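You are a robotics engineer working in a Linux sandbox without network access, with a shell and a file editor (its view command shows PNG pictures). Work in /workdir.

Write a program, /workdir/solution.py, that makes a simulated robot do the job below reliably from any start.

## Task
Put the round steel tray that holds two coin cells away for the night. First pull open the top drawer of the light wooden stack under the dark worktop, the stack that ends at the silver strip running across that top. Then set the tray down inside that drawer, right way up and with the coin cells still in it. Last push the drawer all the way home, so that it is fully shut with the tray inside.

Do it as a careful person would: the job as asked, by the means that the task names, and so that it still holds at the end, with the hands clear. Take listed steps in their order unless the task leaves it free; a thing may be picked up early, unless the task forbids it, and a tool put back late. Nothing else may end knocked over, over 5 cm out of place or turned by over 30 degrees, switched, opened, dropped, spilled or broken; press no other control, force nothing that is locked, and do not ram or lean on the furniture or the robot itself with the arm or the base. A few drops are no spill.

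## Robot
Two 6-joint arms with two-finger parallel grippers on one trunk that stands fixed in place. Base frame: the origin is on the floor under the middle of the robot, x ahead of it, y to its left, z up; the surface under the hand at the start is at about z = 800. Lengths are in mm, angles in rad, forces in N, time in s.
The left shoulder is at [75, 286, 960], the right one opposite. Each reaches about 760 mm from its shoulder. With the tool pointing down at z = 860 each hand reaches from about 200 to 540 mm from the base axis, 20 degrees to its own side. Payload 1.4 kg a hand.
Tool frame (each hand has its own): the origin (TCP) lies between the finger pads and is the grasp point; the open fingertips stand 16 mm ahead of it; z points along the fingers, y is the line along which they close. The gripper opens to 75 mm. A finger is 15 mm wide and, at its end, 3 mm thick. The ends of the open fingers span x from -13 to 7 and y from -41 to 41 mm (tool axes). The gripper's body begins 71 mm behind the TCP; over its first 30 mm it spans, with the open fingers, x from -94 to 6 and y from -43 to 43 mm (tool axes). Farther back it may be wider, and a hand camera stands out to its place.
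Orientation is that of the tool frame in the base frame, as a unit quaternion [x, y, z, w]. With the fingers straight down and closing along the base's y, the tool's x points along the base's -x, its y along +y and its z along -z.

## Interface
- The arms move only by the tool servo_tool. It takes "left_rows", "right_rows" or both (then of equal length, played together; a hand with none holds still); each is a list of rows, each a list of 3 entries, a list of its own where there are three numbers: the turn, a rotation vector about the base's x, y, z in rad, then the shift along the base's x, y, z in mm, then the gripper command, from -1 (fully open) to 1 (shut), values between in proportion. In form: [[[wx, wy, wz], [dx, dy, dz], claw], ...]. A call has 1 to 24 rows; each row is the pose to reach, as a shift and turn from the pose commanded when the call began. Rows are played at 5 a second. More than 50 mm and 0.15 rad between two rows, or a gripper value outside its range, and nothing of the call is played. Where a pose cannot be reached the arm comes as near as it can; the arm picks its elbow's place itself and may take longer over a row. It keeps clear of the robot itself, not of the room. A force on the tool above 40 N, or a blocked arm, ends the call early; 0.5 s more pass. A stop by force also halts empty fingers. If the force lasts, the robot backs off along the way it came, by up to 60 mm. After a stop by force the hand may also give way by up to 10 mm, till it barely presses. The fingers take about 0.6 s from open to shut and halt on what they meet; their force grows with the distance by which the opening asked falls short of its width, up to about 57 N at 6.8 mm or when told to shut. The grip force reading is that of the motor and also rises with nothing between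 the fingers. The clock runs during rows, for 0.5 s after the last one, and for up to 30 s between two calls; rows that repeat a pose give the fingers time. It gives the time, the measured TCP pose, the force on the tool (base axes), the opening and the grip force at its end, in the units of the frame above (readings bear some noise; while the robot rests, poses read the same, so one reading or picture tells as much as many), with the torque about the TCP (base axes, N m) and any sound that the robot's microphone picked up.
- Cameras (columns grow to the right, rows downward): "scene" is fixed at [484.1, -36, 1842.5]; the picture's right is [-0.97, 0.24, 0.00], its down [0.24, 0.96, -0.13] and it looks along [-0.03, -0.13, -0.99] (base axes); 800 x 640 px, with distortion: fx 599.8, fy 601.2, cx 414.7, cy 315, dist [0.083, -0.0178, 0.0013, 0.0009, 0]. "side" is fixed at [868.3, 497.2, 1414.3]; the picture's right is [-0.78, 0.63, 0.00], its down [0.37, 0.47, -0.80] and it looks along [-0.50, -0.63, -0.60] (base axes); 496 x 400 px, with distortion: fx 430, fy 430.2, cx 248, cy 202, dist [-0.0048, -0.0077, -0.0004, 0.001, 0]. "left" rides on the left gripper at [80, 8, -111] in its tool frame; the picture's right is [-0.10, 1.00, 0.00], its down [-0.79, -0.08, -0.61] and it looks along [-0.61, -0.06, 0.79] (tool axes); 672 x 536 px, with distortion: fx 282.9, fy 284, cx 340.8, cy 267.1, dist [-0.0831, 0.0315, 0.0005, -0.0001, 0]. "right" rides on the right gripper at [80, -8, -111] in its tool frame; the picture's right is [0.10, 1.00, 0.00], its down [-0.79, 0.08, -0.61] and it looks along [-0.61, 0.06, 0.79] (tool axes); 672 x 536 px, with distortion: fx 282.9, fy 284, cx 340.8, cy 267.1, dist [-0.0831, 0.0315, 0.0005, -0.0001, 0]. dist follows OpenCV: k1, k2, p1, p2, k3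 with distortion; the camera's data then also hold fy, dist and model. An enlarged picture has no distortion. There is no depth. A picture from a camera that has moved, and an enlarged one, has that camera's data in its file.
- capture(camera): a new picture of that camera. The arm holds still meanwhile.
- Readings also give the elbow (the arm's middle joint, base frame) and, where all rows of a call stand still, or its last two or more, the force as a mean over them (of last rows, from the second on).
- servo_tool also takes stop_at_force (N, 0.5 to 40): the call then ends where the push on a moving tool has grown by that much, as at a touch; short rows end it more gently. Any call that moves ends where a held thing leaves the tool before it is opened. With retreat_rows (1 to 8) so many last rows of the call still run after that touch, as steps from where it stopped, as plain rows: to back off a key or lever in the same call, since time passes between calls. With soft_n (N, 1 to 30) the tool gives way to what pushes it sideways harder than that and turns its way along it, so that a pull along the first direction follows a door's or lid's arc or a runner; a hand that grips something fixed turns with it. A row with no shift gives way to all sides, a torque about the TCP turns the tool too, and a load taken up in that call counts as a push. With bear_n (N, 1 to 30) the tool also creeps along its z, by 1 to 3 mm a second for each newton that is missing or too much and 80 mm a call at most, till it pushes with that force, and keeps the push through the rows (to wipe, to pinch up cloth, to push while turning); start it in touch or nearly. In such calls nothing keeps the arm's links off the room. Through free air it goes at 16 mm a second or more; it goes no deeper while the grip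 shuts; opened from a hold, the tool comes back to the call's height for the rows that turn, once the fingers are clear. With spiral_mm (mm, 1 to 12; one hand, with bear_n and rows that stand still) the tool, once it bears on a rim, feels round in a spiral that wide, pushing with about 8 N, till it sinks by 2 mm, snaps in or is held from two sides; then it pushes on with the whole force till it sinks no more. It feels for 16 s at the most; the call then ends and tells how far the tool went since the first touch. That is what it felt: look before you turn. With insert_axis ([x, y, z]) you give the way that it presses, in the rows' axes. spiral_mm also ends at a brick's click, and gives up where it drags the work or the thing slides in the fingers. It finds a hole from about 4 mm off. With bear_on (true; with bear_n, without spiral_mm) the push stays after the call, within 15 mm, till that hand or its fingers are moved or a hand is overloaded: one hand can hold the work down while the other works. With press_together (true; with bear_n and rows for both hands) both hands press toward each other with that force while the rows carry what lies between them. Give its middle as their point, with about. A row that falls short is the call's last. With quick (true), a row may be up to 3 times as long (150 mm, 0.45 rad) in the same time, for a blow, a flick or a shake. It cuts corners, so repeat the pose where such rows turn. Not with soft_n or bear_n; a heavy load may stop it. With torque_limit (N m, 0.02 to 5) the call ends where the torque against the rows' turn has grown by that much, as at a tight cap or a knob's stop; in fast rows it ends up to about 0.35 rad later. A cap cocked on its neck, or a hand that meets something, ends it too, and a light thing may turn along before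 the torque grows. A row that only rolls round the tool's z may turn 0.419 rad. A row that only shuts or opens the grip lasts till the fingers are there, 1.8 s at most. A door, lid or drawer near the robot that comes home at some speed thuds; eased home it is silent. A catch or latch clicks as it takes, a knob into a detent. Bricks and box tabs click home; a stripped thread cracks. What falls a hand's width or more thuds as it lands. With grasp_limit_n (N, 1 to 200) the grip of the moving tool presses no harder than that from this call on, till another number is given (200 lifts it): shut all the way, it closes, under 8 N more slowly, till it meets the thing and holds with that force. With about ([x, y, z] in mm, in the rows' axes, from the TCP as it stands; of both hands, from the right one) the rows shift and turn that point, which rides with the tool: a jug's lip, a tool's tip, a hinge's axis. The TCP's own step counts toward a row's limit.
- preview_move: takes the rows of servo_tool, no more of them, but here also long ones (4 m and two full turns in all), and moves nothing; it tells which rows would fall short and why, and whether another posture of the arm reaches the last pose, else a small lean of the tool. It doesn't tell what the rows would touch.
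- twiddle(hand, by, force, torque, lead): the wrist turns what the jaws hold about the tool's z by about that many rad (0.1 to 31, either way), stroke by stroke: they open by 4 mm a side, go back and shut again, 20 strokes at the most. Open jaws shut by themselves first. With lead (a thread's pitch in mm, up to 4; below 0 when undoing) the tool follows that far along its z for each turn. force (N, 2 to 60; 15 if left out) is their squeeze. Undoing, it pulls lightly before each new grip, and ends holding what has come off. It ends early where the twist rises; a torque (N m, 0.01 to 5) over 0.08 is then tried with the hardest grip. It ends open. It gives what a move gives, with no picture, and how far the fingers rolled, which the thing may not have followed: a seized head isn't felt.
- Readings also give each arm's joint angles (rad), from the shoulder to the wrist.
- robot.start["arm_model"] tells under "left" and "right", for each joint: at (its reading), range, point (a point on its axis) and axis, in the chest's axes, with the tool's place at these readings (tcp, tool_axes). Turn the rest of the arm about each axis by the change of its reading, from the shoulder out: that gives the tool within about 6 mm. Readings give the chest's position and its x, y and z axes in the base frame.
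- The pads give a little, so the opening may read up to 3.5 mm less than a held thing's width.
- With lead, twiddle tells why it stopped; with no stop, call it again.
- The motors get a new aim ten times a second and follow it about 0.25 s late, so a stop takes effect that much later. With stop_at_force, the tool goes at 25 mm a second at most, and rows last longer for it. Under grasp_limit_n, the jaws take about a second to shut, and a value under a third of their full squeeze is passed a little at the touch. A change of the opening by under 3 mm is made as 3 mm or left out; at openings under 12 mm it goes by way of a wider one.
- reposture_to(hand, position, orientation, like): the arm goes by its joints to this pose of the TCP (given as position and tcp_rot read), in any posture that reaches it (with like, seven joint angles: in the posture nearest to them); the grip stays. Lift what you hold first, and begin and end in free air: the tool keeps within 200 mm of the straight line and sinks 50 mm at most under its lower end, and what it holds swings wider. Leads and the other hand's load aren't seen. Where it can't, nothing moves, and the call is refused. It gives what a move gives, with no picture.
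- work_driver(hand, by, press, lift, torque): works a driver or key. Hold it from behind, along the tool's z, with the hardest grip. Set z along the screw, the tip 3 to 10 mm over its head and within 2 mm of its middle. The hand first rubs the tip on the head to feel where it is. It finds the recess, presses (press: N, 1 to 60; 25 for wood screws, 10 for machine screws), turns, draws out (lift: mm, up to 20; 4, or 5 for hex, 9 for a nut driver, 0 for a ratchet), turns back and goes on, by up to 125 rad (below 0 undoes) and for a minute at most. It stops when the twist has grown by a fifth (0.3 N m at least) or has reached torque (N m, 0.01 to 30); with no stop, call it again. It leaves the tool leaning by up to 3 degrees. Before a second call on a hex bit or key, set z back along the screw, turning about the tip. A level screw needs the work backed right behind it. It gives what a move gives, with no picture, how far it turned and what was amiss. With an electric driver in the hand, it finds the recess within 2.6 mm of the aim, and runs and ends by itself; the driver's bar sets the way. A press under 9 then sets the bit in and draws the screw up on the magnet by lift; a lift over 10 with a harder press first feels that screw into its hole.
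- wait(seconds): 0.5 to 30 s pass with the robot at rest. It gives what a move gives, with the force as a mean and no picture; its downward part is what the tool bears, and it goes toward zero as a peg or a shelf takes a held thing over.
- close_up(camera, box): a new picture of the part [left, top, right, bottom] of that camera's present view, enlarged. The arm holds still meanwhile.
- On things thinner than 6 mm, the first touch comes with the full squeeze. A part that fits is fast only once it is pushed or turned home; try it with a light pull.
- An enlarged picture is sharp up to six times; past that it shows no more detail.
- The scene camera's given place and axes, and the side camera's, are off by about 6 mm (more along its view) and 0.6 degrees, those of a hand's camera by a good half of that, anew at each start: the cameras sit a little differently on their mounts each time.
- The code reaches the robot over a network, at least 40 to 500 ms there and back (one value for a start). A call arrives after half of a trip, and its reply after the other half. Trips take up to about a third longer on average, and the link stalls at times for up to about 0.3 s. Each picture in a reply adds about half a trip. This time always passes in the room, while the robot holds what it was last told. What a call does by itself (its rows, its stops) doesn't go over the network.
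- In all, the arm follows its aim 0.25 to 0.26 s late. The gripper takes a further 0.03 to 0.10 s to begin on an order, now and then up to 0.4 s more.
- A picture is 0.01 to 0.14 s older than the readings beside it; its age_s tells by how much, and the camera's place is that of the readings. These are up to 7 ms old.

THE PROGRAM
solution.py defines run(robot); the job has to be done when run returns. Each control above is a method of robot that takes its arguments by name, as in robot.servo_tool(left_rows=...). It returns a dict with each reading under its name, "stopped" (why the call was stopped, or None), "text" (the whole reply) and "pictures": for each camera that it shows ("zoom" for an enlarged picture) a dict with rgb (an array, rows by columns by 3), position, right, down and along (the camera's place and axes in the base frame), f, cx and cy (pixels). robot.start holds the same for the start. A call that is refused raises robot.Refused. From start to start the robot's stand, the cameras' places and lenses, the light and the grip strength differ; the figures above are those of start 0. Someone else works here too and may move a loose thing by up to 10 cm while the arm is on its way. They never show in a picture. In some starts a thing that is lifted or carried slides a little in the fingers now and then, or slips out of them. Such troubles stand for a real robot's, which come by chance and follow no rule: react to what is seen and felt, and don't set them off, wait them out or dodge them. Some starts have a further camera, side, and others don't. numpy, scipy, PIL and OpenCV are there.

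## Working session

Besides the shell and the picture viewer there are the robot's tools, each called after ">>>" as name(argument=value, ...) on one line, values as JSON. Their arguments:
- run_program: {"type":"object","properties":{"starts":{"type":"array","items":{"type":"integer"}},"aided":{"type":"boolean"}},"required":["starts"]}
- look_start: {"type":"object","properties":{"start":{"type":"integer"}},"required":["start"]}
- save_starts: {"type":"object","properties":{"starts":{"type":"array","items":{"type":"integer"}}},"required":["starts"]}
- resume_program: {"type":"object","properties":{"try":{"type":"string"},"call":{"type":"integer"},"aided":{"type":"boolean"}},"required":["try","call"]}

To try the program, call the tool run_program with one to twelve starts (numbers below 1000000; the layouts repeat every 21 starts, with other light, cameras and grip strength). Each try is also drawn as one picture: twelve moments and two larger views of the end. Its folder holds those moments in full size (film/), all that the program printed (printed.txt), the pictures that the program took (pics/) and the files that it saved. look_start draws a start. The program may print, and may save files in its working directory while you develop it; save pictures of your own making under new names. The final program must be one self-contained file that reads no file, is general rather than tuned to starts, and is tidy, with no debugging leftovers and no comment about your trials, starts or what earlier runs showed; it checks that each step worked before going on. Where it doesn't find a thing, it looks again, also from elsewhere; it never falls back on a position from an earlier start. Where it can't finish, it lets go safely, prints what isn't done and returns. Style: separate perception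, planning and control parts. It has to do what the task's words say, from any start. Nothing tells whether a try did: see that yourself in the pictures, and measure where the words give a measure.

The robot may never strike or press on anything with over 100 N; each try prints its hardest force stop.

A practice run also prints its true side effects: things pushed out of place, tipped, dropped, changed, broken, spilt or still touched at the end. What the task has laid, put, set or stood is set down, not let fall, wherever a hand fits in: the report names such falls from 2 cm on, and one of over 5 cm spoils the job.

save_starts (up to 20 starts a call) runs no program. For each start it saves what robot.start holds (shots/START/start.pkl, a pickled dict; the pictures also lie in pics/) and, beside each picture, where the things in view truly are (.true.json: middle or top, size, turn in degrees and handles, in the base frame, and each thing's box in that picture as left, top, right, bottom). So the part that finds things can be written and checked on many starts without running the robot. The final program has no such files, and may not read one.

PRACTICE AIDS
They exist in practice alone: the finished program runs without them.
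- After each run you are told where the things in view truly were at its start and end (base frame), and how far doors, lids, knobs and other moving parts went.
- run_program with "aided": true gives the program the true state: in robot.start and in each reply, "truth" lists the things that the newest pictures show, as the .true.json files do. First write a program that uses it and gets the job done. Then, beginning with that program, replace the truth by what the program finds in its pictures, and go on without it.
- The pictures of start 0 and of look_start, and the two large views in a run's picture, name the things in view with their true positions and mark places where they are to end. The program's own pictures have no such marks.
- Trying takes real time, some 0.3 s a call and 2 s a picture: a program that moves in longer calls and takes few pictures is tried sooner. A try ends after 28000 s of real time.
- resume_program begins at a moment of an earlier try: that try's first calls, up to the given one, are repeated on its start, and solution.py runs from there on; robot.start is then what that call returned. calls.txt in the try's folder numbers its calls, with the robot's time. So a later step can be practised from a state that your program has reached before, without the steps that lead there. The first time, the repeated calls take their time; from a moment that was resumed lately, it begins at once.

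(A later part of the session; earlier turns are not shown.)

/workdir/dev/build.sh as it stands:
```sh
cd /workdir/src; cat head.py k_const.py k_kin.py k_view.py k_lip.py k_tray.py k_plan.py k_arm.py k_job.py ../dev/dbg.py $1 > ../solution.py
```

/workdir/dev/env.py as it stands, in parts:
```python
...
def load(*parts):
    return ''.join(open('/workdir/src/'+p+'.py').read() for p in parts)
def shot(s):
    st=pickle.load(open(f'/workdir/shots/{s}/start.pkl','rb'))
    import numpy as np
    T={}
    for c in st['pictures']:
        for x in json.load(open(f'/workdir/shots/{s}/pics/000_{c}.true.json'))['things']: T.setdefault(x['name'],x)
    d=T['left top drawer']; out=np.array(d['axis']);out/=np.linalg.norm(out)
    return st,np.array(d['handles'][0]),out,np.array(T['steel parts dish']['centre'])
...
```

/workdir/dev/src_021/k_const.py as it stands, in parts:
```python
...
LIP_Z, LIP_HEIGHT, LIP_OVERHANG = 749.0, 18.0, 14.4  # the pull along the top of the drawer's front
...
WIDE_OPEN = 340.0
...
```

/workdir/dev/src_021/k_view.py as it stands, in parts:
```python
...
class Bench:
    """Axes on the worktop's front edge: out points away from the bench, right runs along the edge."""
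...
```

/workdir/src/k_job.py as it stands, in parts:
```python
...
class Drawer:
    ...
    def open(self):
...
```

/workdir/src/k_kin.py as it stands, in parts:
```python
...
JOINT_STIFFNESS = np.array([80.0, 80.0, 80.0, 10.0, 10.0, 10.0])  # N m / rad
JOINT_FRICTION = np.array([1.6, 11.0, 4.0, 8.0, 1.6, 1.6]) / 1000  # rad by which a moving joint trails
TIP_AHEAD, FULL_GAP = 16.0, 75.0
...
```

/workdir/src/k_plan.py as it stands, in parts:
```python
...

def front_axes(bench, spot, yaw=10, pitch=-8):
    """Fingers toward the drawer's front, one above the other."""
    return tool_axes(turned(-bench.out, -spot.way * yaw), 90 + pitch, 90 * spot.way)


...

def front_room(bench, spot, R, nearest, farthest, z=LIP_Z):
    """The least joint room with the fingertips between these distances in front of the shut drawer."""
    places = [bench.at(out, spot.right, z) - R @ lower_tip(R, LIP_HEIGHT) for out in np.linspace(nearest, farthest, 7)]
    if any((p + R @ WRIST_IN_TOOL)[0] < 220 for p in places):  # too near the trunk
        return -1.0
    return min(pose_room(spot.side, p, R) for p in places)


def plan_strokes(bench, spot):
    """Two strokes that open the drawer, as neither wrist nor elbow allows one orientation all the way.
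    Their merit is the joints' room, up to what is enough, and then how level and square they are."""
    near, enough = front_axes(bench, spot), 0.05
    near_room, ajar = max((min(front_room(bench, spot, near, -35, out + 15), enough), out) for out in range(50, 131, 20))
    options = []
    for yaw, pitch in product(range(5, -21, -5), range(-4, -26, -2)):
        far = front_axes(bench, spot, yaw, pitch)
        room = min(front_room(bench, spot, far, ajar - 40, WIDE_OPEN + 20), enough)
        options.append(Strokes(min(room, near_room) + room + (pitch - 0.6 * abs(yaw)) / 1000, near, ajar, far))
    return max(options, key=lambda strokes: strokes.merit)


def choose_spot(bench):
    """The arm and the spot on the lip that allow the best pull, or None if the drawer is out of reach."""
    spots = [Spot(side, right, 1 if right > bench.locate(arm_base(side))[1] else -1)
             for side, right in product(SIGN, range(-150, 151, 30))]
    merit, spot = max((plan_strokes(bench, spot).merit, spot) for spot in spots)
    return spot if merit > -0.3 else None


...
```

```bash
cd /workdir; head -64 runs/023_start1/log.txt | cut -c1-150; grep -E "^(face|clamp|eased)" runs/023_start12/log.txt | cut -c1-150
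```

```text
    # Spot(side='right', right=150, way=1) 0.092 130
sight    11.1 aim [ 60. 150. 714.] at [ 59.9 150.5 715.3] F [ 5.8 -3.   6.8] gap 75.0 q3 1.50 op 0 [0.0] []  
    # lip ((9.402092121742434), (774.6461226531467))
sight    13.1 aim [ 31.7 152.3 745.8] at [ 34.  150.4 740.1] F [ 4.7 -2.3  1.4] gap 75.0 q3 1.49 op 0 [0.0] []  
    # lip ((-3.0782901086191004), (774.5943797427875))
before   15.1 aim [ 19.6 152.1 768.9] at [ 21.9 150.5 761.8] F [ 1.3  0.8 -3.1] gap 75.0 q3 1.45 op 0 [0.0] []  
       feel 4 behind -1.5 res 4.1 drift 0.0
       feel 8 behind -1.0 res 5.6 drift 7.7
       feel 12 behind -0.5 res 4.8 drift 6.4
       feel 16 behind -0.6 res 5.5 drift 4.3
       feel 20 behind -1.2 res 4.9 drift 2.9
       feel 24 behind -1.0 res 5.6 drift 2.4
       feel 28 behind -1.0 res 7.5 drift 1.6
       feel 32 behind 0.9 res 0.4 drift 1.0
       feel 36 behind 4.6 res 15.0 drift 0.6
       feel 40 behind 8.0 res 15.7 drift 1.5
face     23.2 aim [-20.4 150.1 761.8] at [-10.1 151.5 759.2] F [15.7 -5.7  7.4] gap 75.0 q3 1.24 op 0 [-0.0] []  
clamp    31.6 aim [-12.3 152.8 771.2] at [ -8.3 154.9 770.9] F [ 2.1 -0.4  0.2] gap 54.1 q3 1.26 op 0 [-0.0] []  
draw     33.8 aim [ -4.4 152.8 771.2] at [-11.8 158.9 771.7] F [-16.    6.5  -7.3] gap 53.4 q3 1.31 op 0 [0.0] []  
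draw     35.6 aim [  1.6 152.8 771.2] at [ -7.4 158.6 772.1] F [-15.6   4.6  -8. ] gap 52.4 q3 1.35 op 0 [0.4] []  
draw     36.8 aim [  5.6 152.8 771.2] at [ -5.  158.4 772.7] F [-20.8   6.5  -9.5] gap 51.7 q3 1.37 op 0 [0.7] []  
draw     37.8 aim [  8.6 152.8 771.2] at [ -3.  158.1 772.8] F [-21.7   8.9 -10.8] gap 51.3 q3 1.38 op 0 [0.8] []  
draw     39.3 aim [ 11.6 152.8 771.2] at [ -1.  157.7 772.5] F [-19.9   5.4  -7.7] gap 50.8 q3 1.40 op 0 [0.8] []  
draw     40.9 aim [ 14.6 152.8 771.2] at [  1.9 156.7 772.8] F [-19.    5.4  -8.1] gap 50.2 q3 1.42 op 0 [1.1] []  
eased    45.6 aim [ 36.7 154.5 772.6] at [ 36.6 154.3 771.6] F [-3.6  2.5 -3.1] gap 75.0 q3 1.55 op 12 [-0.0] []  
before   48.5 aim [ 23.  148.7 758.5] at [ 24.2 149.1 759.3] F [ 3.2 -1.8  2.9] gap 40.0 q3 1.48 op 12 [-0.0] []  
       feel 3 behind -0.0 res 4.5 drift 0.0
       feel 6 behind -0.2 res 3.5 drift 0.5
       feel 9 behind 0.5 res 5.0 drift 0.6
       feel 12 behind 0.2 res 1.9 drift 0.7
       feel 15 behind 1.0 res 4.0 drift 1.0
       feel 18 behind 2.2 res 7.8 drift 0.5
       feel 21 behind 4.6 res 11.2 drift 0.1
in       54.1 aim [  2.  148.5 758.8] at [  7.7 149.3 759.2] F [11.2 -4.6  4.8] gap 40.0 q3 1.38 op 12 [-0.0] []  
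pinch    56.6 aim [  6.4 149.6 770.1] at [  7.7 150.1 769.1] F [-2.6  2.5 -3.5] gap 0.0 q3 1.38 op 12 [-0.0] []  
let go   60.4 aim [ 32.8 150.2 769.1] at [ 32.9 150.5 765.8] F [-4.4  2.4 -4.8] gap 44.0 q3 1.51 op 0 [-0.0] []  
sight    62.1 aim [ 58.1 152.3 741.7] at [ 59.8 149.4 736.7] F [-1.6  0.9 -4.9] gap 75.0 q3 1.62 op 0 [-0.0] []  
    # lip ((-5.5872885400820245), (776.2707936075694))
sight    64.1 aim [ 33.7 149.  739.2] at [ 35.6 149.7 740.8] F [ 3.7 -2.2  3.2] gap 75.0 q3 1.48 op 0 [-0.0] []  
    # lip ((-0.13955912026526385), (773.4252749537467))
before   67.1 aim [ 18.2 151.  768. ] at [ 18.1 152.3 769. ] F [-1.6  1.1  0.5] gap 75.0 q3 1.45 op 0 [-0.0] []  
       feel 4 behind 1.6 res 8.0 drift 0.0
       feel 8 behind 1.2 res 4.9 drift 3.0
       feel 12 behind 2.2 res 3.7 drift 0.4
       feel 16 behind 2.1 res 4.7 drift 0.4
       feel 20 behind 1.9 res 5.0 drift 0.7
       feel 24 behind 2.1 res 5.3 drift 0.8
       feel 28 behind 2.4 res 6.0 drift 0.3
       feel 32 behind 4.3 res 10.0 drift 1.3
       feel 36 behind 7.6 res 14.4 drift 1.7
face     74.3 aim [-17.8 152.3 769.7] at [-10.2 152.6 766.3] F [14.4 -4.9  6.5] gap 75.0 q3 1.26 op 0 [-0.0] []  
clamp    82.6 aim [-12.4 153.8 778.3] at [ -8.7 153.9 770.9] F [-0.  -0.1 -0.4] gap 54.7 q3 1.27 op 0 [-0.0] []  
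draw     84.8 aim [ -4.1 153.8 778.3] at [ -9.6 157.4 772.3] F [-12.1   2.8  -6. ] gap 52.9 q3 1.33 op 0 [0.0] []  
draw     86.5 aim [  1.9 153.8 778.3] at [ -6.1 156.8 772.7] F [-17.7   7.   -8.3] gap 52.0 q3 1.36 op 0 [0.1] []  
draw     88.2 aim [  5.9 153.8 778.3] at [ -3.9 156.3 772.8] F [-18.1   5.6  -9.1] gap 51.5 q3 1.38 op 0 [0.3] []  
draw     89.7 aim [  8.9 153.8 778.3] at [ -0.3 155.5 773.1] F [-16.5   4.8  -8.6] gap 50.8 q3 1.40 op 0 [0.4] []  
eased    93.8 aim [ 34.2 153.6 773.1] at [ 35.  152.6 771. ] F [-5.4  3.4 -5.3] gap 74.6 q3 1.55 op 10 [0.3] []  
before   96.7 aim [ 20.3 148.  759.9] at [ 21.6 149.6 760.4] F [ 1.  -0.   0.2] gap 39.8 q3 1.46 op 10 [0.3] []  
       feel 3 behind 1.2 res 5.6 drift 0.0
       feel 6 behind 0.7 res 7.1 drift 2.1
       feel 9 behind -0.0 res 4.4 drift 0.4
       feel 12 behind 0.6 res 7.5 drift 0.4
       feel 15 behind 1.5 res 7.8 drift 0.5
       feel 18 behind 4.0 res 9.0 drift 0.3
face     23.3 aim [-16.5 150.8 754.5] at [ -8.6 153.  752. ] F [12.4 -5.3  5.3] gap 74.9 q3 1.16 op 0 [-0.0] []  
clamp    31.6 aim [-10.6 153.9 764. ] at [ -7.3 153.6 760. ] F [-2.1  2.5 -2.9] gap 53.2 q3 1.18 op 0 [0.0] []  
eased    42.9 aim [ 43.7 153.  766.5] at [ 43.1 151.1 763.3] F [-4.7  3.2 -4.5] gap 75.0 q3 1.52 op 14 [0.4] []  
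face     71.4 aim [-17.1 150.2 751.7] at [ -8.6 151.9 747.6] F [14.5 -5.9  6.9] gap 74.8 q3 1.16 op 0 [-0.0] []  
clamp    79.6 aim [-10.7 153.  759.6] at [ -8.  154.4 759.4] F [-1.   1.6  0.4] gap 53.3 q3 1.17 op 0 [-0.0] []  
eased    91.7 aim [ 47.8 153.9 760. ] at [ 47.2 153.1 757.7] F [-5.4  3.8 -4.8] gap 75.0 q3 1.52 op 14 [2.4] []  
face    121.3 aim [-20.6 149.6 746. ] at [ -9.4 153.6 740.1] F [17.1 -5.7  8. ] gap 74.9 q3 1.13 op 0 [-0.0] []  
clamp   129.7 aim [-11.6 154.8 752.1] at [ -8.6 156.5 758.6] F [4.6 0.8 1.4] gap 52.9 q3 1.15 op 0 [-0.0] []  
eased   142.4 aim [ 35.2 155.9 760.2] at [ 34.5 156.2 758.8] F [-6.1  3.8 -5.6] gap 75.0 q3 1.45 op 11 [4.1] []  
face    171.9 aim [-18.8 148.9 759. ] at [ -9.3 151.1 754.6] F [14.1 -5.2  5.8] gap 74.8 q3 1.17 op 0 [-0.0] []  
clamp   180.3 aim [-11.6 152.1 766.7] at [ -7.1 151.8 760.2] F [ 0.1  0.8 -1. ] gap 53.1 q3 1.20 op 0 [-0.0] []  
eased   192.0 aim [ 41.8 151.3 768.9] at [ 40.9 150.7 765.5] F [-1.8  0.4 -0.5] gap 75.0 q3 1.52 op 14 [0.7] []  
face    220.2 aim [-16.4 151.3 741.9] at [ -8.4 152.7 738.8] F [11.  -4.7  5.3] gap 74.9 q3 1.13 op 0 [-0.0] []  
clamp   228.4 aim [-10.4 153.6 750.8] at [ -7.3 154.2 758.8] F [ 1.8  0.4 -0.3] gap 52.8 q3 1.15 op 0 [-0.0] []  
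eased   242.7 aim [ 36.7 154.5 760.1] at [ 36.  152.8 759.5] F [-4.7  4.2 -3.6] gap 75.0 q3 1.47 op 12 [6.1] []  
face    269.5 aim [ -3.  150.8 763.6] at [  3.2 152.9 761.9] F [11.7 -5.7  6. ] gap 74.5 q3 1.27 op 0 [-0.0] []  
clamp   275.3 aim [  1.2 153.6 773.9] at [  5.3 155.1 771.2] F [0.1 3.  0.9] gap 29.2 q3 1.28 op 0 [-0.0] []  
eased   278.3 aim [ 36.2 153.6 773.9] at [ 35.7 153.  770.5] F [-3.7  2.5 -3.1] gap 74.8 q3 1.46 op 0 [-0.0] []  
face    291.2 aim [-16.3 150.  751.1] at [ -8.3 152.5 748.3] F [19.3 -9.   9.4] gap 74.7 q3 1.15 op 0 [-0.0] []  
clamp   299.3 aim [-10.4 153.4 760.3] at [ -7.8 154.8 759.6] F [-0.4  0.7 -1.6] gap 53.2 q3 1.17 op 0 [-0.0] []  
eased   309.8 aim [ 34.3 154.5 760.6] at [ 33.5 153.9 758.7] F [-4.1  2.5 -5. ] gap 75.0 q3 1.46 op 10 [0.5] []  
face    336.6 aim [-16.7 150.8 753.4] at [ -8.7 152.4 749.6] F [15.1 -6.5  8. ] gap 74.8 q3 1.16 op 0 [-0.0] []  
clamp   344.9 aim [-10.8 153.6 761.6] at [ -8.2 155.5 759.6] F [ 0.   0.4 -1.1] gap 53.4 q3 1.17 op 0 [-0.0] []  
eased   356.4 aim [ 42.6 154.  767.1] at [ 42.3 152.6 764.7] F [-4.2  2.8 -5.4] gap 74.7 q3 1.51 op 14 [0.7] []  
```

```bash
cd /workdir; head -62 runs/023_start0/log.txt | cut -c1-150; grep -A22 "^prepush" runs/023_start0/log.txt | cut -c1-150
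```

```text
    # Spot(side='left', right=-150, way=-1) 0.08600000000000001 130
sight    11.9 aim [  60. -150.  714.] at [  61.1 -149.5  712.8] F [6.2 2.6 5.9] gap 74.9 q3 1.50 op 0 [0.0] []  
    # lip ((-15.959781987617788), (724.9193089440575))
sight    13.2 aim [  35.  -150.   689.9] at [  36.1 -151.1  689.9] F [7.9 3.7 6.6] gap 74.9 q3 1.18 op 0 [0.0] []  
    # lip ((-0.28942801751350566), (728.6804404326843))
before   15.6 aim [  20.  -150.4  720.2] at [  22.6 -150.7  716.1] F [-5.2 -3.4 -6.9] gap 74.9 q3 1.18 op 0 [0.0] []  
       feel 4 behind -1.6 res 6.6 drift 0.0
       feel 8 behind -1.4 res 4.7 drift 5.3
       feel 12 behind -1.8 res 5.1 drift 3.3
       feel 16 behind -2.5 res 8.2 drift 1.5
       feel 20 behind -1.5 res 4.9 drift 0.7
       feel 24 behind -1.9 res 6.9 drift 0.7
       feel 28 behind -1.5 res 11.3 drift 1.0
       feel 32 behind 0.8 res 19.9 drift 1.1
       feel 36 behind 4.0 res 26.1 drift 1.8
face     23.6 aim [ -16.  -149.7  717. ] at [  -9.4 -152.2  714.3] F [26.1  7.1 12.2] gap 74.6 q3 0.86 op 0 [-0.0] []  
clamp    32.0 aim [ -10.9 -153.1  726.1] at [  -9.  -156.2  729.9] F [-0.8 -1.5 -1.3] gap 49.6 q3 0.89 op 0 [-0.0] []  
draw     34.2 aim [  -2.2 -153.1  726.1] at [ -10.  -158.6  730.9] F [-22.1  -7.5  -8.3] gap 49.9 q3 0.98 op 0 [1.0] []  
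draw     35.5 aim [   3.8 -153.1  726.1] at [  -6.4 -158.7  730.9] F [-23.5  -6.6  -7.4] gap 49.9 q3 1.02 op 0 [4.2] []  
draw     36.6 aim [   7.8 -153.1  726.1] at [  -2.5 -158.4  731.2] F [-25.2  -6.9  -9.9] gap 49.9 q3 1.06 op 0 [7.5] []  
draw     37.7 aim [  10.8 -153.1  726.1] at [  -0.8 -158.4  730.9] F [-25.2  -6.1  -8.8] gap 49.9 q3 1.08 op 0 [9.0] []  
draw     38.8 aim [  13.8 -153.1  726.1] at [   1.9 -158.3  731.5] F [-26.1  -6.6 -10. ] gap 49.9 q3 1.10 op 0 [11.6] []  
eased    43.0 aim [  36.3 -157.   731.6] at [  37.2 -154.2  729. ] F [-6.3 -1.9 -5.3] gap 74.9 q3 1.31 op 12 [11.4] []  
before   46.1 aim [  22.3 -148.3  719.4] at [  23.7 -148.6  717.8] F [4.9 2.  3.1] gap 39.7 q3 1.20 op 12 [11.4] []  
       feel 3 behind -0.4 res 4.7 drift 0.0
       feel 6 behind -0.4 res 5.0 drift 1.9
       feel 9 behind 0.3 res 7.7 drift 1.6
       feel 12 behind -0.5 res 5.2 drift 0.7
       feel 15 behind -0.1 res 8.6 drift 0.7
       feel 18 behind -0.6 res 6.6 drift 1.2
       feel 21 behind -0.6 res 7.2 drift 0.8
       feel 24 behind 1.5 res 16.8 drift 0.3
       feel 27 behind 3.4 res 15.1 drift 0.8
in       54.1 aim [  -4.7 -146.4  717.9] at [   0.  -149.1  717.1] F [15.1  4.8  7.2] gap 40.0 q3 0.99 op 12 [11.4] []  
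pinch    58.0 aim [  -1.1 -149.5  727.8] at [  -0.7 -151.   730.6] F [-4.2 -3.1  0.4] gap 17.9 q3 1.00 op 12 [11.4] []  
pull     59.5 aim [  25.4 -151.   730.6] at [  25.6 -153.2  730.4] F [-8.6 -2.4 -0.7] gap 18.2 q3 1.21 op 33 [35.4] []  
pull     61.2 aim [  62.1 -153.2  730.4] at [  61.5 -152.9  730.3] F [-7.9 -0.6  0.6] gap 18.2 q3 1.43 op 69 [70.8] []  
pull     63.2 aim [ 115.9 -152.9  730.3] at [ 116.2 -152.3  729.5] F [-6.6 -1.2 -1. ] gap 18.2 q3 1.70 op 123 [124.8] []  
let go   67.1 aim [ 141.2 -152.1  729.5] at [ 140.9 -150.9  726.4] F [-2.  -0.7 -3.3] gap 44.2 q3 1.80 op 123 [124.9] []  
before   69.4 aim [ 135.4 -150.   718.5] at [ 136.3 -150.7  719.3] F [4.9 2.4 6.4] gap 40.3 q3 1.71 op 123 [124.9] []  
       feel 6 behind 0.1 res 4.2 drift 0.0
       feel 12 behind 0.9 res 3.5 drift 1.4
       feel 18 behind -0.2 res 3.0 drift 0.2
       feel 24 behind 0.8 res 4.2 drift 1.1
       feel 30 behind 4.4 res 7.3 drift 0.9
in       73.8 aim [ 105.4 -149.8  719.7] at [ 110.7 -151.3  717.8] F [7.3 1.9 5. ] gap 40.0 q3 1.58 op 123 [122.7] []  
pinch    78.0 aim [ 107.9 -151.6  728.5] at [ 108.6 -152.   731.5] F [-1.  -1.3  0. ] gap 20.2 q3 1.59 op 123 [121.3] []  
pull     80.5 aim [ 178.6 -152.   731.5] at [ 177.6 -153.4  731.7] F [-6.4 -1.1 -0.1] gap 20.2 q3 1.88 op 185 [188.5] []  
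pull     83.0 aim [ 247.6 -153.4  731.7] at [ 246.5 -152.3  732.5] F [-5.8  1.5  0. ] gap 20.2 q3 2.12 op 254 [256.6] []  
pull     85.5 aim [ 316.5 -152.3  732.5] at [ 315.3 -149.3  734.5] F [-5.4 -0.9  1.3] gap 20.5 q3 2.29 op 323 [323.9] []  
pull     86.8 aim [ 332.8 -149.3  734.5] at [ 332.5 -148.3  735.2] F [-5.9 -5.  -0.2] gap 20.5 q3 2.34 op 340 [340.8] []  
    ! left 89.1  | ["left hand out of reach, approached as far as the arm can: row 1 (row 1: the arm can't take that pose from this posture; short by 
let go   90.6 aim [ 356.4 -147.5  734.5] at [ 355.7 -147.2  736.8] F [-2.3  0.4 -3.6] gap 44.5 q3 2.40 op 340 [340.9] []  
    # candidate [-156.  -48.  830.] 0.62845075
    # room 82.0 19.0
    # sight [-162.  -44.  830.] 0.5579274 (([-161.4,  -41.3,  838.2]), (4.793639769127942))
sight   100.9 aim [-96.6  40.8 968.1] at [-94.1  41.6 966.3] F [ 6.6 11.2 -3.2] gap 40.0 q3 0.80 op 340 [340.9] [([-160, -41, 815], 0)]  
    # sight [-163.4  -37.3  838.2] 0.5691283 (([-162.7,  -39.2,  837. ]), (4.005793916030252))
sight   102.9 aim [-121.2   19.6  889.6] at [-119.7   19.4  889.4] F [ 5.4  8.7 -1.9] gap 40.0 q3 0.78 op 340 [340.9] [([-160, -41, 815], 0)]  
    # sight [-162.7  -37.2  837. ] 0.5443786 (([-162.7,  -39. ,  836.7]), (3.8783805824130755))
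sight   104.2 aim [-127.9   14.2  866.2] at [-126.3   14.7  866.3] F [3.9 4.7 2.3] gap 40.0 q3 0.77 op 340 [340.9] [([-160, -41, 815], 0)]  
at rim  106.9 aim [-135.9    4.   833.6] at [-134.9    2.1  835.2] F [3.6 2.8 0.5] gap 40.0 q3 0.68 op 340 [340.9] [([-160, -41, 815], 0)]  
prepush 151.8 aim [ 346.4 -151.2  707.1] at [ 351.9 -146.1  697. ] F [-0.7 -4.5  2.6] gap 0.0 q3 2.37 op 340 [340.9] []  
push    160.6 aim [  20.  -150.   703.2] at [  22.8 -151.8  703.3] F [11.4  2.5  3.8] gap 0.0 q3 1.09 op 340 [35.4] []  
       feel 4 behind -0.6 res 15.6 drift 0.0
       feel 8 behind 0.1 res 13.4 drift 0.5
       feel 12 behind -0.7 res 10.3 drift 0.4
       feel 16 behind -0.2 res 12.6 drift 0.4
       feel 20 behind 0.1 res 12.4 drift 0.2
       feel 24 behind -0.1 res 11.2 drift 0.5
       feel 28 behind -0.4 res 9.7 drift 0.7
       feel 32 behind 0.2 res 18.5 drift 0.5
       feel 36 behind 0.2 res 11.4 drift 1.0
    ! left 169.6  | ['heard: thud']
       feel 40 behind 1.1 res 17.7 drift 1.2
       feel 44 behind 3.2 res 24.0 drift 1.6
    ! left 171.6 stopped in row 1 (left hand): the force on the tool passed its limit at 40 N (the readings | []
       feel 48 behind 8.5 res -1.3 drift 2.8
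home    171.6 aim [ -16.7 -151.1  697.4] at [ -16.7 -151.1  697.4] F [-1.3 -1.2 -1.8] gap 0.0 q3 0.58 op 340 [-0.0] [] stopped in row 1 (left hand): t
```

```bash
cd /workdir; python3 - <<'EOF'
s=open('src/k_kin.py').read()
s=s.replace("[1.6, 11.0, 4.0, 8.0, 1.6, 1.6]","[2.0, 13.5, 5.0, 9.5, 2.0, 2.0]")
open('src/k_kin.py','w').write(s)
s=open('src/k_plan.py').read()
s=s.replace('def front_axes(bench, spot, yaw=10, pitch=-8):','def front_axes(bench, spot, yaw=10, pitch=-8.0):')
s=s.replace('def front_room(bench, spot, R, nearest, farthest, z=LIP_Z):','def front_room(bench, spot, R, nearest, farthest, z):')
s=s.replace('def plan_strokes(bench, spot):','def plan_strokes(bench, spot, z=LIP_Z, droop=0.0):')
s=s.replace('''    near, enough = front_axes(bench, spot), 0.05
    near_room, ajar = max((min(front_room(bench, spot, near, -35, out + 15), enough), out) for out in range(50, 131, 20))
''','''    near, enough = front_axes(bench, spot, pitch=droop - 8), 0.08
    near_room, ajar = max((min(front_room(bench, spot, near, -20, out + 20, z), enough), out)
                          for out in range(50, 131, 20))
''')
s=s.replace("ajar - 40, WIDE_OPEN + 20), enough)","ajar - 35, WIDE_OPEN + 20, z), enough)")
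open('src/k_plan.py','w').write(s)
EOF
cat > dev/t_plan2.py <<'EOF'
import sys,time; sys.path.insert(0,'/workdir/dev')
from env import *
DBG=[]
def note(*a): print(*a)
exec(load('head','k_const','k_kin','k_view','k_tray','k_plan'))
def ang(R,b): return round(np.degrees(np.arcsin(R[2,2]))),round(np.degrees(np.arctan2(R[:,2]@b.right,-R[:,2]@b.out)))
for s in (0,1,2):
    st,H,out,dish=shot(s)
    print([tuple(choose_spot(Bench(H+(2+d)*out,out)))[:2] for d in (-20,0,20)])
    spot=choose_spot(Bench(H+2*out,out))
    for d in (-20,0,20):
        b=Bench(H+(2+d)*out,out); L=[]
        for z,droop in ((725,0),(749,0),(749,6),(760,7),(775,10)):
            k=plan_strokes(b,spot,z,droop); L.append((z,droop,k.ajar,ang(k.far,b),round(float(front_room(b,spot,k.near,-20,k.ajar+20,z)),2),round(float(front_room(b,spot,k.far,k.ajar-35,360,z)),2)))
        print(s,d,L)
EOF
python3 dev/t_plan2.py; for s in 2 13 21; do grep -A22 "^push" runs/023_start$s/log.txt | tail -9 | cut -c1-120; grep -E "^(clamp|eased|pinch)" runs/023_start$s/log.txt | cut -c1-130; done; grep -B3 -A3 "! left 42" runs/023_start13/log.txt | cut -c1-130
```

```text
[('left', -150), ('left', -150), ('left', -150)]
0 -20 [(725, 0, 130, (-10, 10), 0.09, 0.09), (749, 0, 130, (-12, 5), 0.11, 0.08), (749, 6, 90, (-12, 5), 0.09, 0.09), (760, 7, 70, (-12, 5), 0.15, 0.11), (775, 10, 70, (-14, 0), 0.09, 0.09)]
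0 0 [(725, 0, 110, (-10, 10), 0.09, 0.09), (749, 0, 110, (-16, 0), 0.11, 0.11), (749, 6, 70, (-16, 0), 0.09, 0.11), (760, 7, 50, (-12, 5), 0.15, 0.1), (775, 10, 50, (-14, 0), 0.09, 0.1)]
0 20 [(725, 0, 90, (-10, 10), 0.09, 0.1), (749, 0, 90, (-16, 0), 0.11, 0.1), (749, 6, 50, (-16, 0), 0.09, 0.11), (760, 7, 50, (-12, 5), 0.08, 0.1), (775, 10, 50, (-14, 0), 0.02, 0.09)]
[('right', 150), ('right', 150), ('right', 150)]
1 -20 [(725, 0, 130, (-4, -5), 0.17, 0.09), (749, 0, 130, (-6, 0), 0.22, 0.1), (749, 6, 110, (-6, 0), 0.11, 0.1), (760, 7, 110, (-6, 0), 0.09, 0.11), (775, 10, 90, (-6, 0), 0.08, 0.14)]
1 0 [(725, 0, 130, (-4, -5), 0.15, 0.08), (749, 0, 130, (-6, 0), 0.17, 0.09), (749, 6, 90, (-6, 0), 0.11, 0.1), (760, 7, 90, (-6, 0), 0.09, 0.11), (775, 10, 70, (-6, 0), 0.08, 0.14)]
1 20 [(725, 0, 130, (-8, 0), 0.1, 0.17), (749, 0, 130, (-6, 0), 0.13, 0.1), (749, 6, 70, (-6, 0), 0.11, 0.09), (760, 7, 70, (-6, 0), 0.09, 0.11), (775, 10, 50, (-6, 0), 0.08, 0.13)]
[('left', -150), ('left', -150), ('left', -150)]
2 -20 [(725, 0, 70, (-10, 10), 0.12, 0.1), (749, 0, 90, (-12, 5), 0.08, 0.09), (749, 6, 50, (-12, 5), 0.06, 0.08), (760, 7, 50, (-12, 5), 0.05, 0.11), (775, 10, 50, (-14, 0), -0.01, 0.09)]
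2 0 [(725, 0, 50, (-10, 10), 0.12, 0.09), (749, 0, 70, (-12, 5), 0.08, 0.08), (749, 6, 50, (-12, 5), -0.01, 0.08), (760, 7, 50, (-12, 5), -0.02, 0.11), (775, 10, 50, (-14, 0), -0.08, 0.1)]
2 20 [(725, 0, 50, (-10, 10), 0.06, 0.09), (749, 0, 50, (-16, 0), 0.08, 0.11), (749, 6, 50, (-16, 0), -0.07, 0.11), (760, 7, 50, (-12, 5), -0.09, 0.1), (775, 10, 50, (-14, 0), -0.14, 0.09)]
       feel 20 behind -0.5 res 9.2 drift 0.4
       feel 24 behind 0.0 res 13.6 drift 0.3
       feel 28 behind -0.2 res 10.1 drift 0.4
       feel 32 behind -0.5 res 9.6 drift 0.4
    ! left 193.1  | ['heard: thud']
       feel 36 behind 1.1 res 14.6 drift 0.8
       feel 40 behind 4.7 res 18.3 drift 0.5
       feel 44 behind 8.0 res 22.4 drift 0.4
home    195.2 aim [ -24.  -150.6  705.3] at [ -16.8 -150.8  710.9] F [22.4  5.8  9.4] gap 0.0 q3 0.95 op 340 [-0.0] []  
clamp    36.0 aim [  -7.  -150.8  736. ] at [  -5.  -152.5  739.6] F [ 1.2 -0.2 -1.1] gap 50.2 q3 1.35 op 0 [-0.0] []  
eased    49.9 aim [  35.2 -154.2  740.6] at [  34.9 -153.5  738.5] F [-3.4 -1.8 -4.3] gap 75.0 q3 1.62 op 11 [10.2] []  
pinch    66.4 aim [   1.1 -150.4  738.6] at [   2.7 -150.9  740.5] F [-1.1 -1.8 -0.1] gap 18.1 q3 1.42 op 11 [10.2] []  
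pinch    87.7 aim [  70.9 -149.7  740.1] at [  72.2 -150.3  739.7] F [-0.9 -0.6 -1. ] gap 20.8 q3 1.70 op 90 [87.2] []  
       feel 16 behind 0.5 res 9.6 drift 0.6
       feel 20 behind 0.2 res 11.3 drift 0.2
       feel 24 behind 0.7 res 11.0 drift 0.6
       feel 28 behind -0.2 res 12.4 drift 0.4
       feel 32 behind 0.2 res 10.8 drift 0.7
       feel 36 behind 2.8 res 13.6 drift 0.6
       feel 40 behind 6.6 res 18.3 drift 0.8
       feel 44 behind 10.6 res 14.9 drift 0.9
home    173.2 aim [ -24.  -151.8  711.1] at [ -14.8 -151.8  717.9] F [14.9  2.1  5.5] gap 0.0 q3 0.73 op 341 [-0.0] []  
clamp    32.5 aim [ -10.  -151.4  745.5] at [  -8.2 -153.5  747.8] F [-1.1 -2.2 -3.1] gap 51.5 q3 1.43 op 0 [-0.0] []  
eased    44.1 aim [  34.  -155.8  746.8] at [  36.1 -154.2  738.1] F [-4.2 -2.  -7.2] gap 74.8 q3 1.69 op 11 [10.9] []  
pinch    59.0 aim [   2.  -151.3  748.4] at [   4.  -152.1  748. ] F [0.5 1.1 2. ] gap 18.4 q3 1.50 op 11 [10.9] []  
pinch    78.0 aim [  50.  -151.2  749.4] at [  52.2 -152.1  746.6] F [0.3 0.1 2.1] gap 20.2 q3 1.59 op 70 [66.4] []  
       feel 28 behind -0.5 res 10.8 drift 1.0
       feel 32 behind -0.3 res 14.9 drift 1.0
       feel 36 behind -0.2 res 12.7 drift 1.1
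    ! left 157.3  | ['heard: thud']
       feel 40 behind -0.5 res 7.2 drift 1.1
       feel 44 behind 2.4 res 17.7 drift 1.5
       feel 48 behind 5.0 res 14.8 drift 3.0
       feel 52 behind 16.2 res 13.5 drift 5.2
home    159.6 aim [ -32.  -145.8  705.2] at [ -11.3 -149.7  680.1] F [13.5  0.6  4.8] gap 0.0 q3 0.45 op 341 [-0.0] []  
clamp    28.8 aim [   1.8 -153.6  730. ] at [   4.2 -155.9  730.2] F [-2.3 -2.6 -2.4] gap 49.7 q3 0.88 op 0 [0.0] []  
eased    38.1 aim [  35.4 -157.3  731.4] at [  35.5 -156.4  729.9] F [-6.6 -2.1 -4.7] gap 74.8 q3 1.28 op 11 [10.7] []  
pinch    51.3 aim [  -0.8 -151.5  728.1] at [   0.3 -152.8  730.8] F [-3.7 -2.5  0.9] gap 17.9 q3 0.99 op 11 [10.7] []  
pinch    69.9 aim [ 111.5 -150.6  727.2] at [ 111.7 -151.3  732.8] F [0.4 0.3 0.5] gap 19.1 q3 1.50 op 127 [124.4] []  
draw     37.9 aim [   7.8 -151.4  745.5] at [  -3.3 -157.2  748.3] F [-22.1  -5.3  -6.4] gap 51.1 q3 1.52 op 0 [7.1] []  
draw     38.9 aim [  10.8 -151.4  745.5] at [  -2.1 -157.6  748.7] F [-23.6  -5.9 -12.1] gap 50.8 q3 1.53 op 0 [8.6] []  
draw     40.0 aim [  13.8 -151.4  745.5] at [   0.7 -157.3  748.3] F [-22.7  -5.2  -9.2] gap 50.8 q3 1.54 op 0 [10.8] []  
    ! left 42.7  | ["left hand out of reach, approached as far as the arm can: row 1 (row 1: the arm can't take that pose from thi
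eased    44.1 aim [  34.  -155.8  746.8] at [  36.1 -154.2  738.1] F [-4.2 -2.  -7.2] gap 74.8 q3 1.69 op 11 [10.9] []  
before   48.1 aim [  19.1 -150.8  746.8] at [  22.3 -150.6  737.1] F [-2.6 -1.1 -4.1] gap 39.8 q3 1.60 op 11 [10.9] []  
       feel 3 behind 1.6 res 3.0 drift 0.0
```

```bash
cd /workdir; grep -nE "^[0-9]+ (3[89]|4[0-5])\." runs/023_start13/calls.txt; cat > dev/x3.py <<'EOF'

def run(robot):
    print(robot.start['left_joint angles'], robot.start['left_finger_gap'])
    z=[[0,0,0],[0,0,0]]
    r=robot.servo_tool(left_rows=[z+[-1.0]]*3,grasp_limit_n=200)
    print([l for l in r['text'].split('\n') if not l.startswith(('right','chest'))])
    r=robot.servo_tool(left_rows=[z+[-1.0]]*3,grasp_limit_n=200)
    print([l for l in r['text'].split('\n') if not l.startswith(('right','chest'))])
EOF
sh dev/build.sh ../dev/x3.py
```

```text
27:27 38.9 s servo_tool
28:28 40.0 s servo_tool
29:29 41.2 s servo_tool
30:30 42.7 s servo_tool
31:31 44.1 s servo_tool
32:32 45.2 s servo_tool
```

>>> resume_program(try="023_start13", call=29)

```text
start 13: the program ran to its end; ended at 44 s after 2 calls; force stops 0; side effects: none; picture: runs/024_start13/film.png
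truly, at the start (base frame, mm): left top drawer middle [651.0, -225.0, 635.0], slid to 0.0 (shut 0.0, open 360.0); steel parts dish middle [672.0, -177.0, 815.0], turned -135.0 degrees; coin cell middle [661.0, -187.0, 816.0], turned -135.0 degrees; coin cell middle [682.0, -166.0, 816.0], turned -135.0 degrees
truly, at the end (base frame, mm): left top drawer middle [643.0, -217.0, 635.0], slid to 10.9 (shut 0.0, open 360.0); steel parts dish middle [672.0, -177.0, 815.0], turned -135.0 degrees; coin cell middle [682.0, -166.0, 816.0], turned -135.0 degrees; coin cell middle [661.0, -187.0, 816.0], turned -135.0 degrees; nylon spudger middle [761.0, -309.0, 802.0], turned -134.0 degrees; microfibre cloth middle [934.0, -195.0, 803.0], its own corners [[932.0, -87.0, 803.0], [830.0, -194.0, 803.0], [935.0, -299.0, 803.0], [1037.0, -192.0, 803.0]], 100% lying open; dust brush middle [785.0, -325.0, 808.0], turned -131.0 degrees; far left top drawer middle [980.0, 104.0, 635.0], slid to 0.0 (shut 0.0, open 360.0); usb board middle [480.0, -727.0, 803.0], turned 84.0 degrees; left second drawer middle [649.0, -222.0, 408.0], slid to 0.0 (shut 0.0, open 360.0)
truly, parts that move: left top drawer slides from 0 (shut) to 360 (open) mm: 0 at the start, 0 to 10.9 on the way, 10.9 at the end; far left top drawer slides from 0 (shut) to 360 (open) mm: 0 at the start, 0 to 0 on the way, 0 at the end; left second drawer slides from 0 (shut) to 360 (open) mm: 0 at the start, 0 to 0 on the way, 0 at the end
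[0.33, 1.323, 0.0, 1.515, -1.129, 1.316, 1.491] 50.8
['time_s: 42.7', 'left_position: [626.0, 15.8, 774.3]', 'left_tcp_rot: [-0.34, 0.673, -0.572, 0.325]', 'left_contact_force: [1.7, -0.4, -1.2]', 'left_mean force: [1.5, -0.67, -1.89]', 'left_wrist_torque: [0.01, -0.03, -0.01]', 'left_finger_gap: 74.8', 'left_grasp_force: 0.1', 'left_joint angles: [0.333, 1.321, 0.0, 1.517, -1.127, 1.319, 1.487]', 'left_elbow: [321.0, 210.0, 1025.1]', "left hand out of reach, approached as far as the arm can: row 1 (row 1: the arm can't take that pose from this posture; short by 0.0 mm and 0.052 rad)", "left joints allow a turn about the tool's z of: [3.491, -0.524]"]
['time_s: 44.0', 'left_position: [626.0, 15.8, 774.3]', 'left_tcp_rot: [-0.34, 0.673, -0.572, 0.325]', 'left_contact_force: [1.2, -0.6, -0.8]', 'left_mean force: [1.34, -0.55, -1.41]', 'left_wrist_torque: [-0.03, -0.04, 0.03]', 'left_finger_gap: 74.8', 'left_grasp_force: 0.1', 'left_joint angles: [0.333, 1.321, 0.0, 1.517, -1.127, 1.319, 1.487]', 'left_elbow: [321.0, 210.0, 1025.1]', "left joints allow a turn about the tool's z of: [3.491, -0.524]"]
```

```bash
cd /workdir; grep -B3 -A3 "out of reach" runs/021_start5/log.txt | cut -c1-260; grep -B2 -A2 "out of reach" runs/023_start21/log.txt | cut -c1-160; grep -h "out of reach" runs/0*/printed.txt | cut -c1-220 | sort | uniq -c | sort -rn | head -20
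```

```text
pull     80.2 aim [ 250.1 -153.7  746.4] at [ 250.6 -154.1  746.6] F [-5.  -1.2  0. ] gap 18.9 q3 2.10 op 258 [260.8] []  
pull     82.7 aim [ 320.6 -154.1  746.6] at [ 321.6 -153.8  746.8] F [-6.7 -1.1  0.1] gap 18.9 q3 2.25 op 329 [331.2] []  
pull     83.7 aim [ 332.8 -153.8  746.8] at [ 334.3 -152.9  747.3] F [-6.5 -1.9 -0.8] gap 18.9 q3 2.27 op 341 [343.6] []  
    ! left 86.2  | ["left hand out of reach, approached as far as the arm can: row 1 (row 1: the arm can't take that pose from this posture; short by 0.0 mm and 0.087 rad)"]
let go   87.6 aim [ 359.1 -153.6  749.3] at [ 359.4 -149.1  744.2] F [-1.8  1.2 -2.7] gap 43.8 q3 2.26 op 341 [343.7] []  
    # candidate [-158.  -50.  830.] 0.67545354
    # room 84.0 19.0
pull     77.0 aim [ 323.5 -149.9  734.4] at [ 323.7 -146.4  736.6] F [-5.8 -2.9  2. ] gap 19.5 q3 2.23 op 331 [331.4] []  
pull     77.9 aim [ 332.8 -146.4  736.6] at [ 334.  -146.1  737. ] F [-4.9 -5.7  1. ] gap 19.5 q3 2.26 op 341 [341.8] []  
    ! left 80.1  | ["left hand out of reach, approached as far as the arm can: row 1 (row 1: the arm can't take that pose from this posture; short by 0.0 mm and
let go   81.4 aim [ 357.5 -146.9  737. ] at [ 358.8 -146.6  739.4] F [-2.   0.6 -3.5] gap 44.5 q3 2.31 op 341 [341.8] []  
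    # candidate [-158.  -46.  830.] 0.59640867
      1 left hand out of reach, approached as far as the arm can: row 4 (row 4: joint 4 at its end (1 is at the shoulder); short by 10.0 mm and 0.017 rad)
      1 ['time_s: 42.7', 'left_position: [626.0, 15.8, 774.3]', 'left_tcp_rot: [-0.34, 0.673, -0.572, 0.325]', 'left_contact_force: [1.7, -0.4, -1.2]', 'left_mean force: [1.5, -0.67, -1.89]', 'left_wrist_torque: [0.01, -0.03, -0
      1 Not done: the drawer's front is out of reach
      1     ! left 89.1  | ["left hand out of reach, approached as far as the arm can: row 1 (row 1: the arm can't take that pose from this posture; short by 0.0 mm and 0.052 rad)"]
      1     ! left 86.2  | ["left hand out of reach, approached as far as the arm can: row 1 (row 1: the arm can't take that pose from this posture; short by 0.0 mm and 0.087 rad)"]
      1     ! left 80.1  | ["left hand out of reach, approached as far as the arm can: row 1 (row 1: the arm can't take that pose from this posture; short by 0.0 mm and 0.07 rad)"]
      1     ! left 42.7  | ["left hand out of reach, approached as far as the arm can: row 1 (row 1: the arm can't take that pose from this posture; short by 0.0 mm and 0.052 rad)"]
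```

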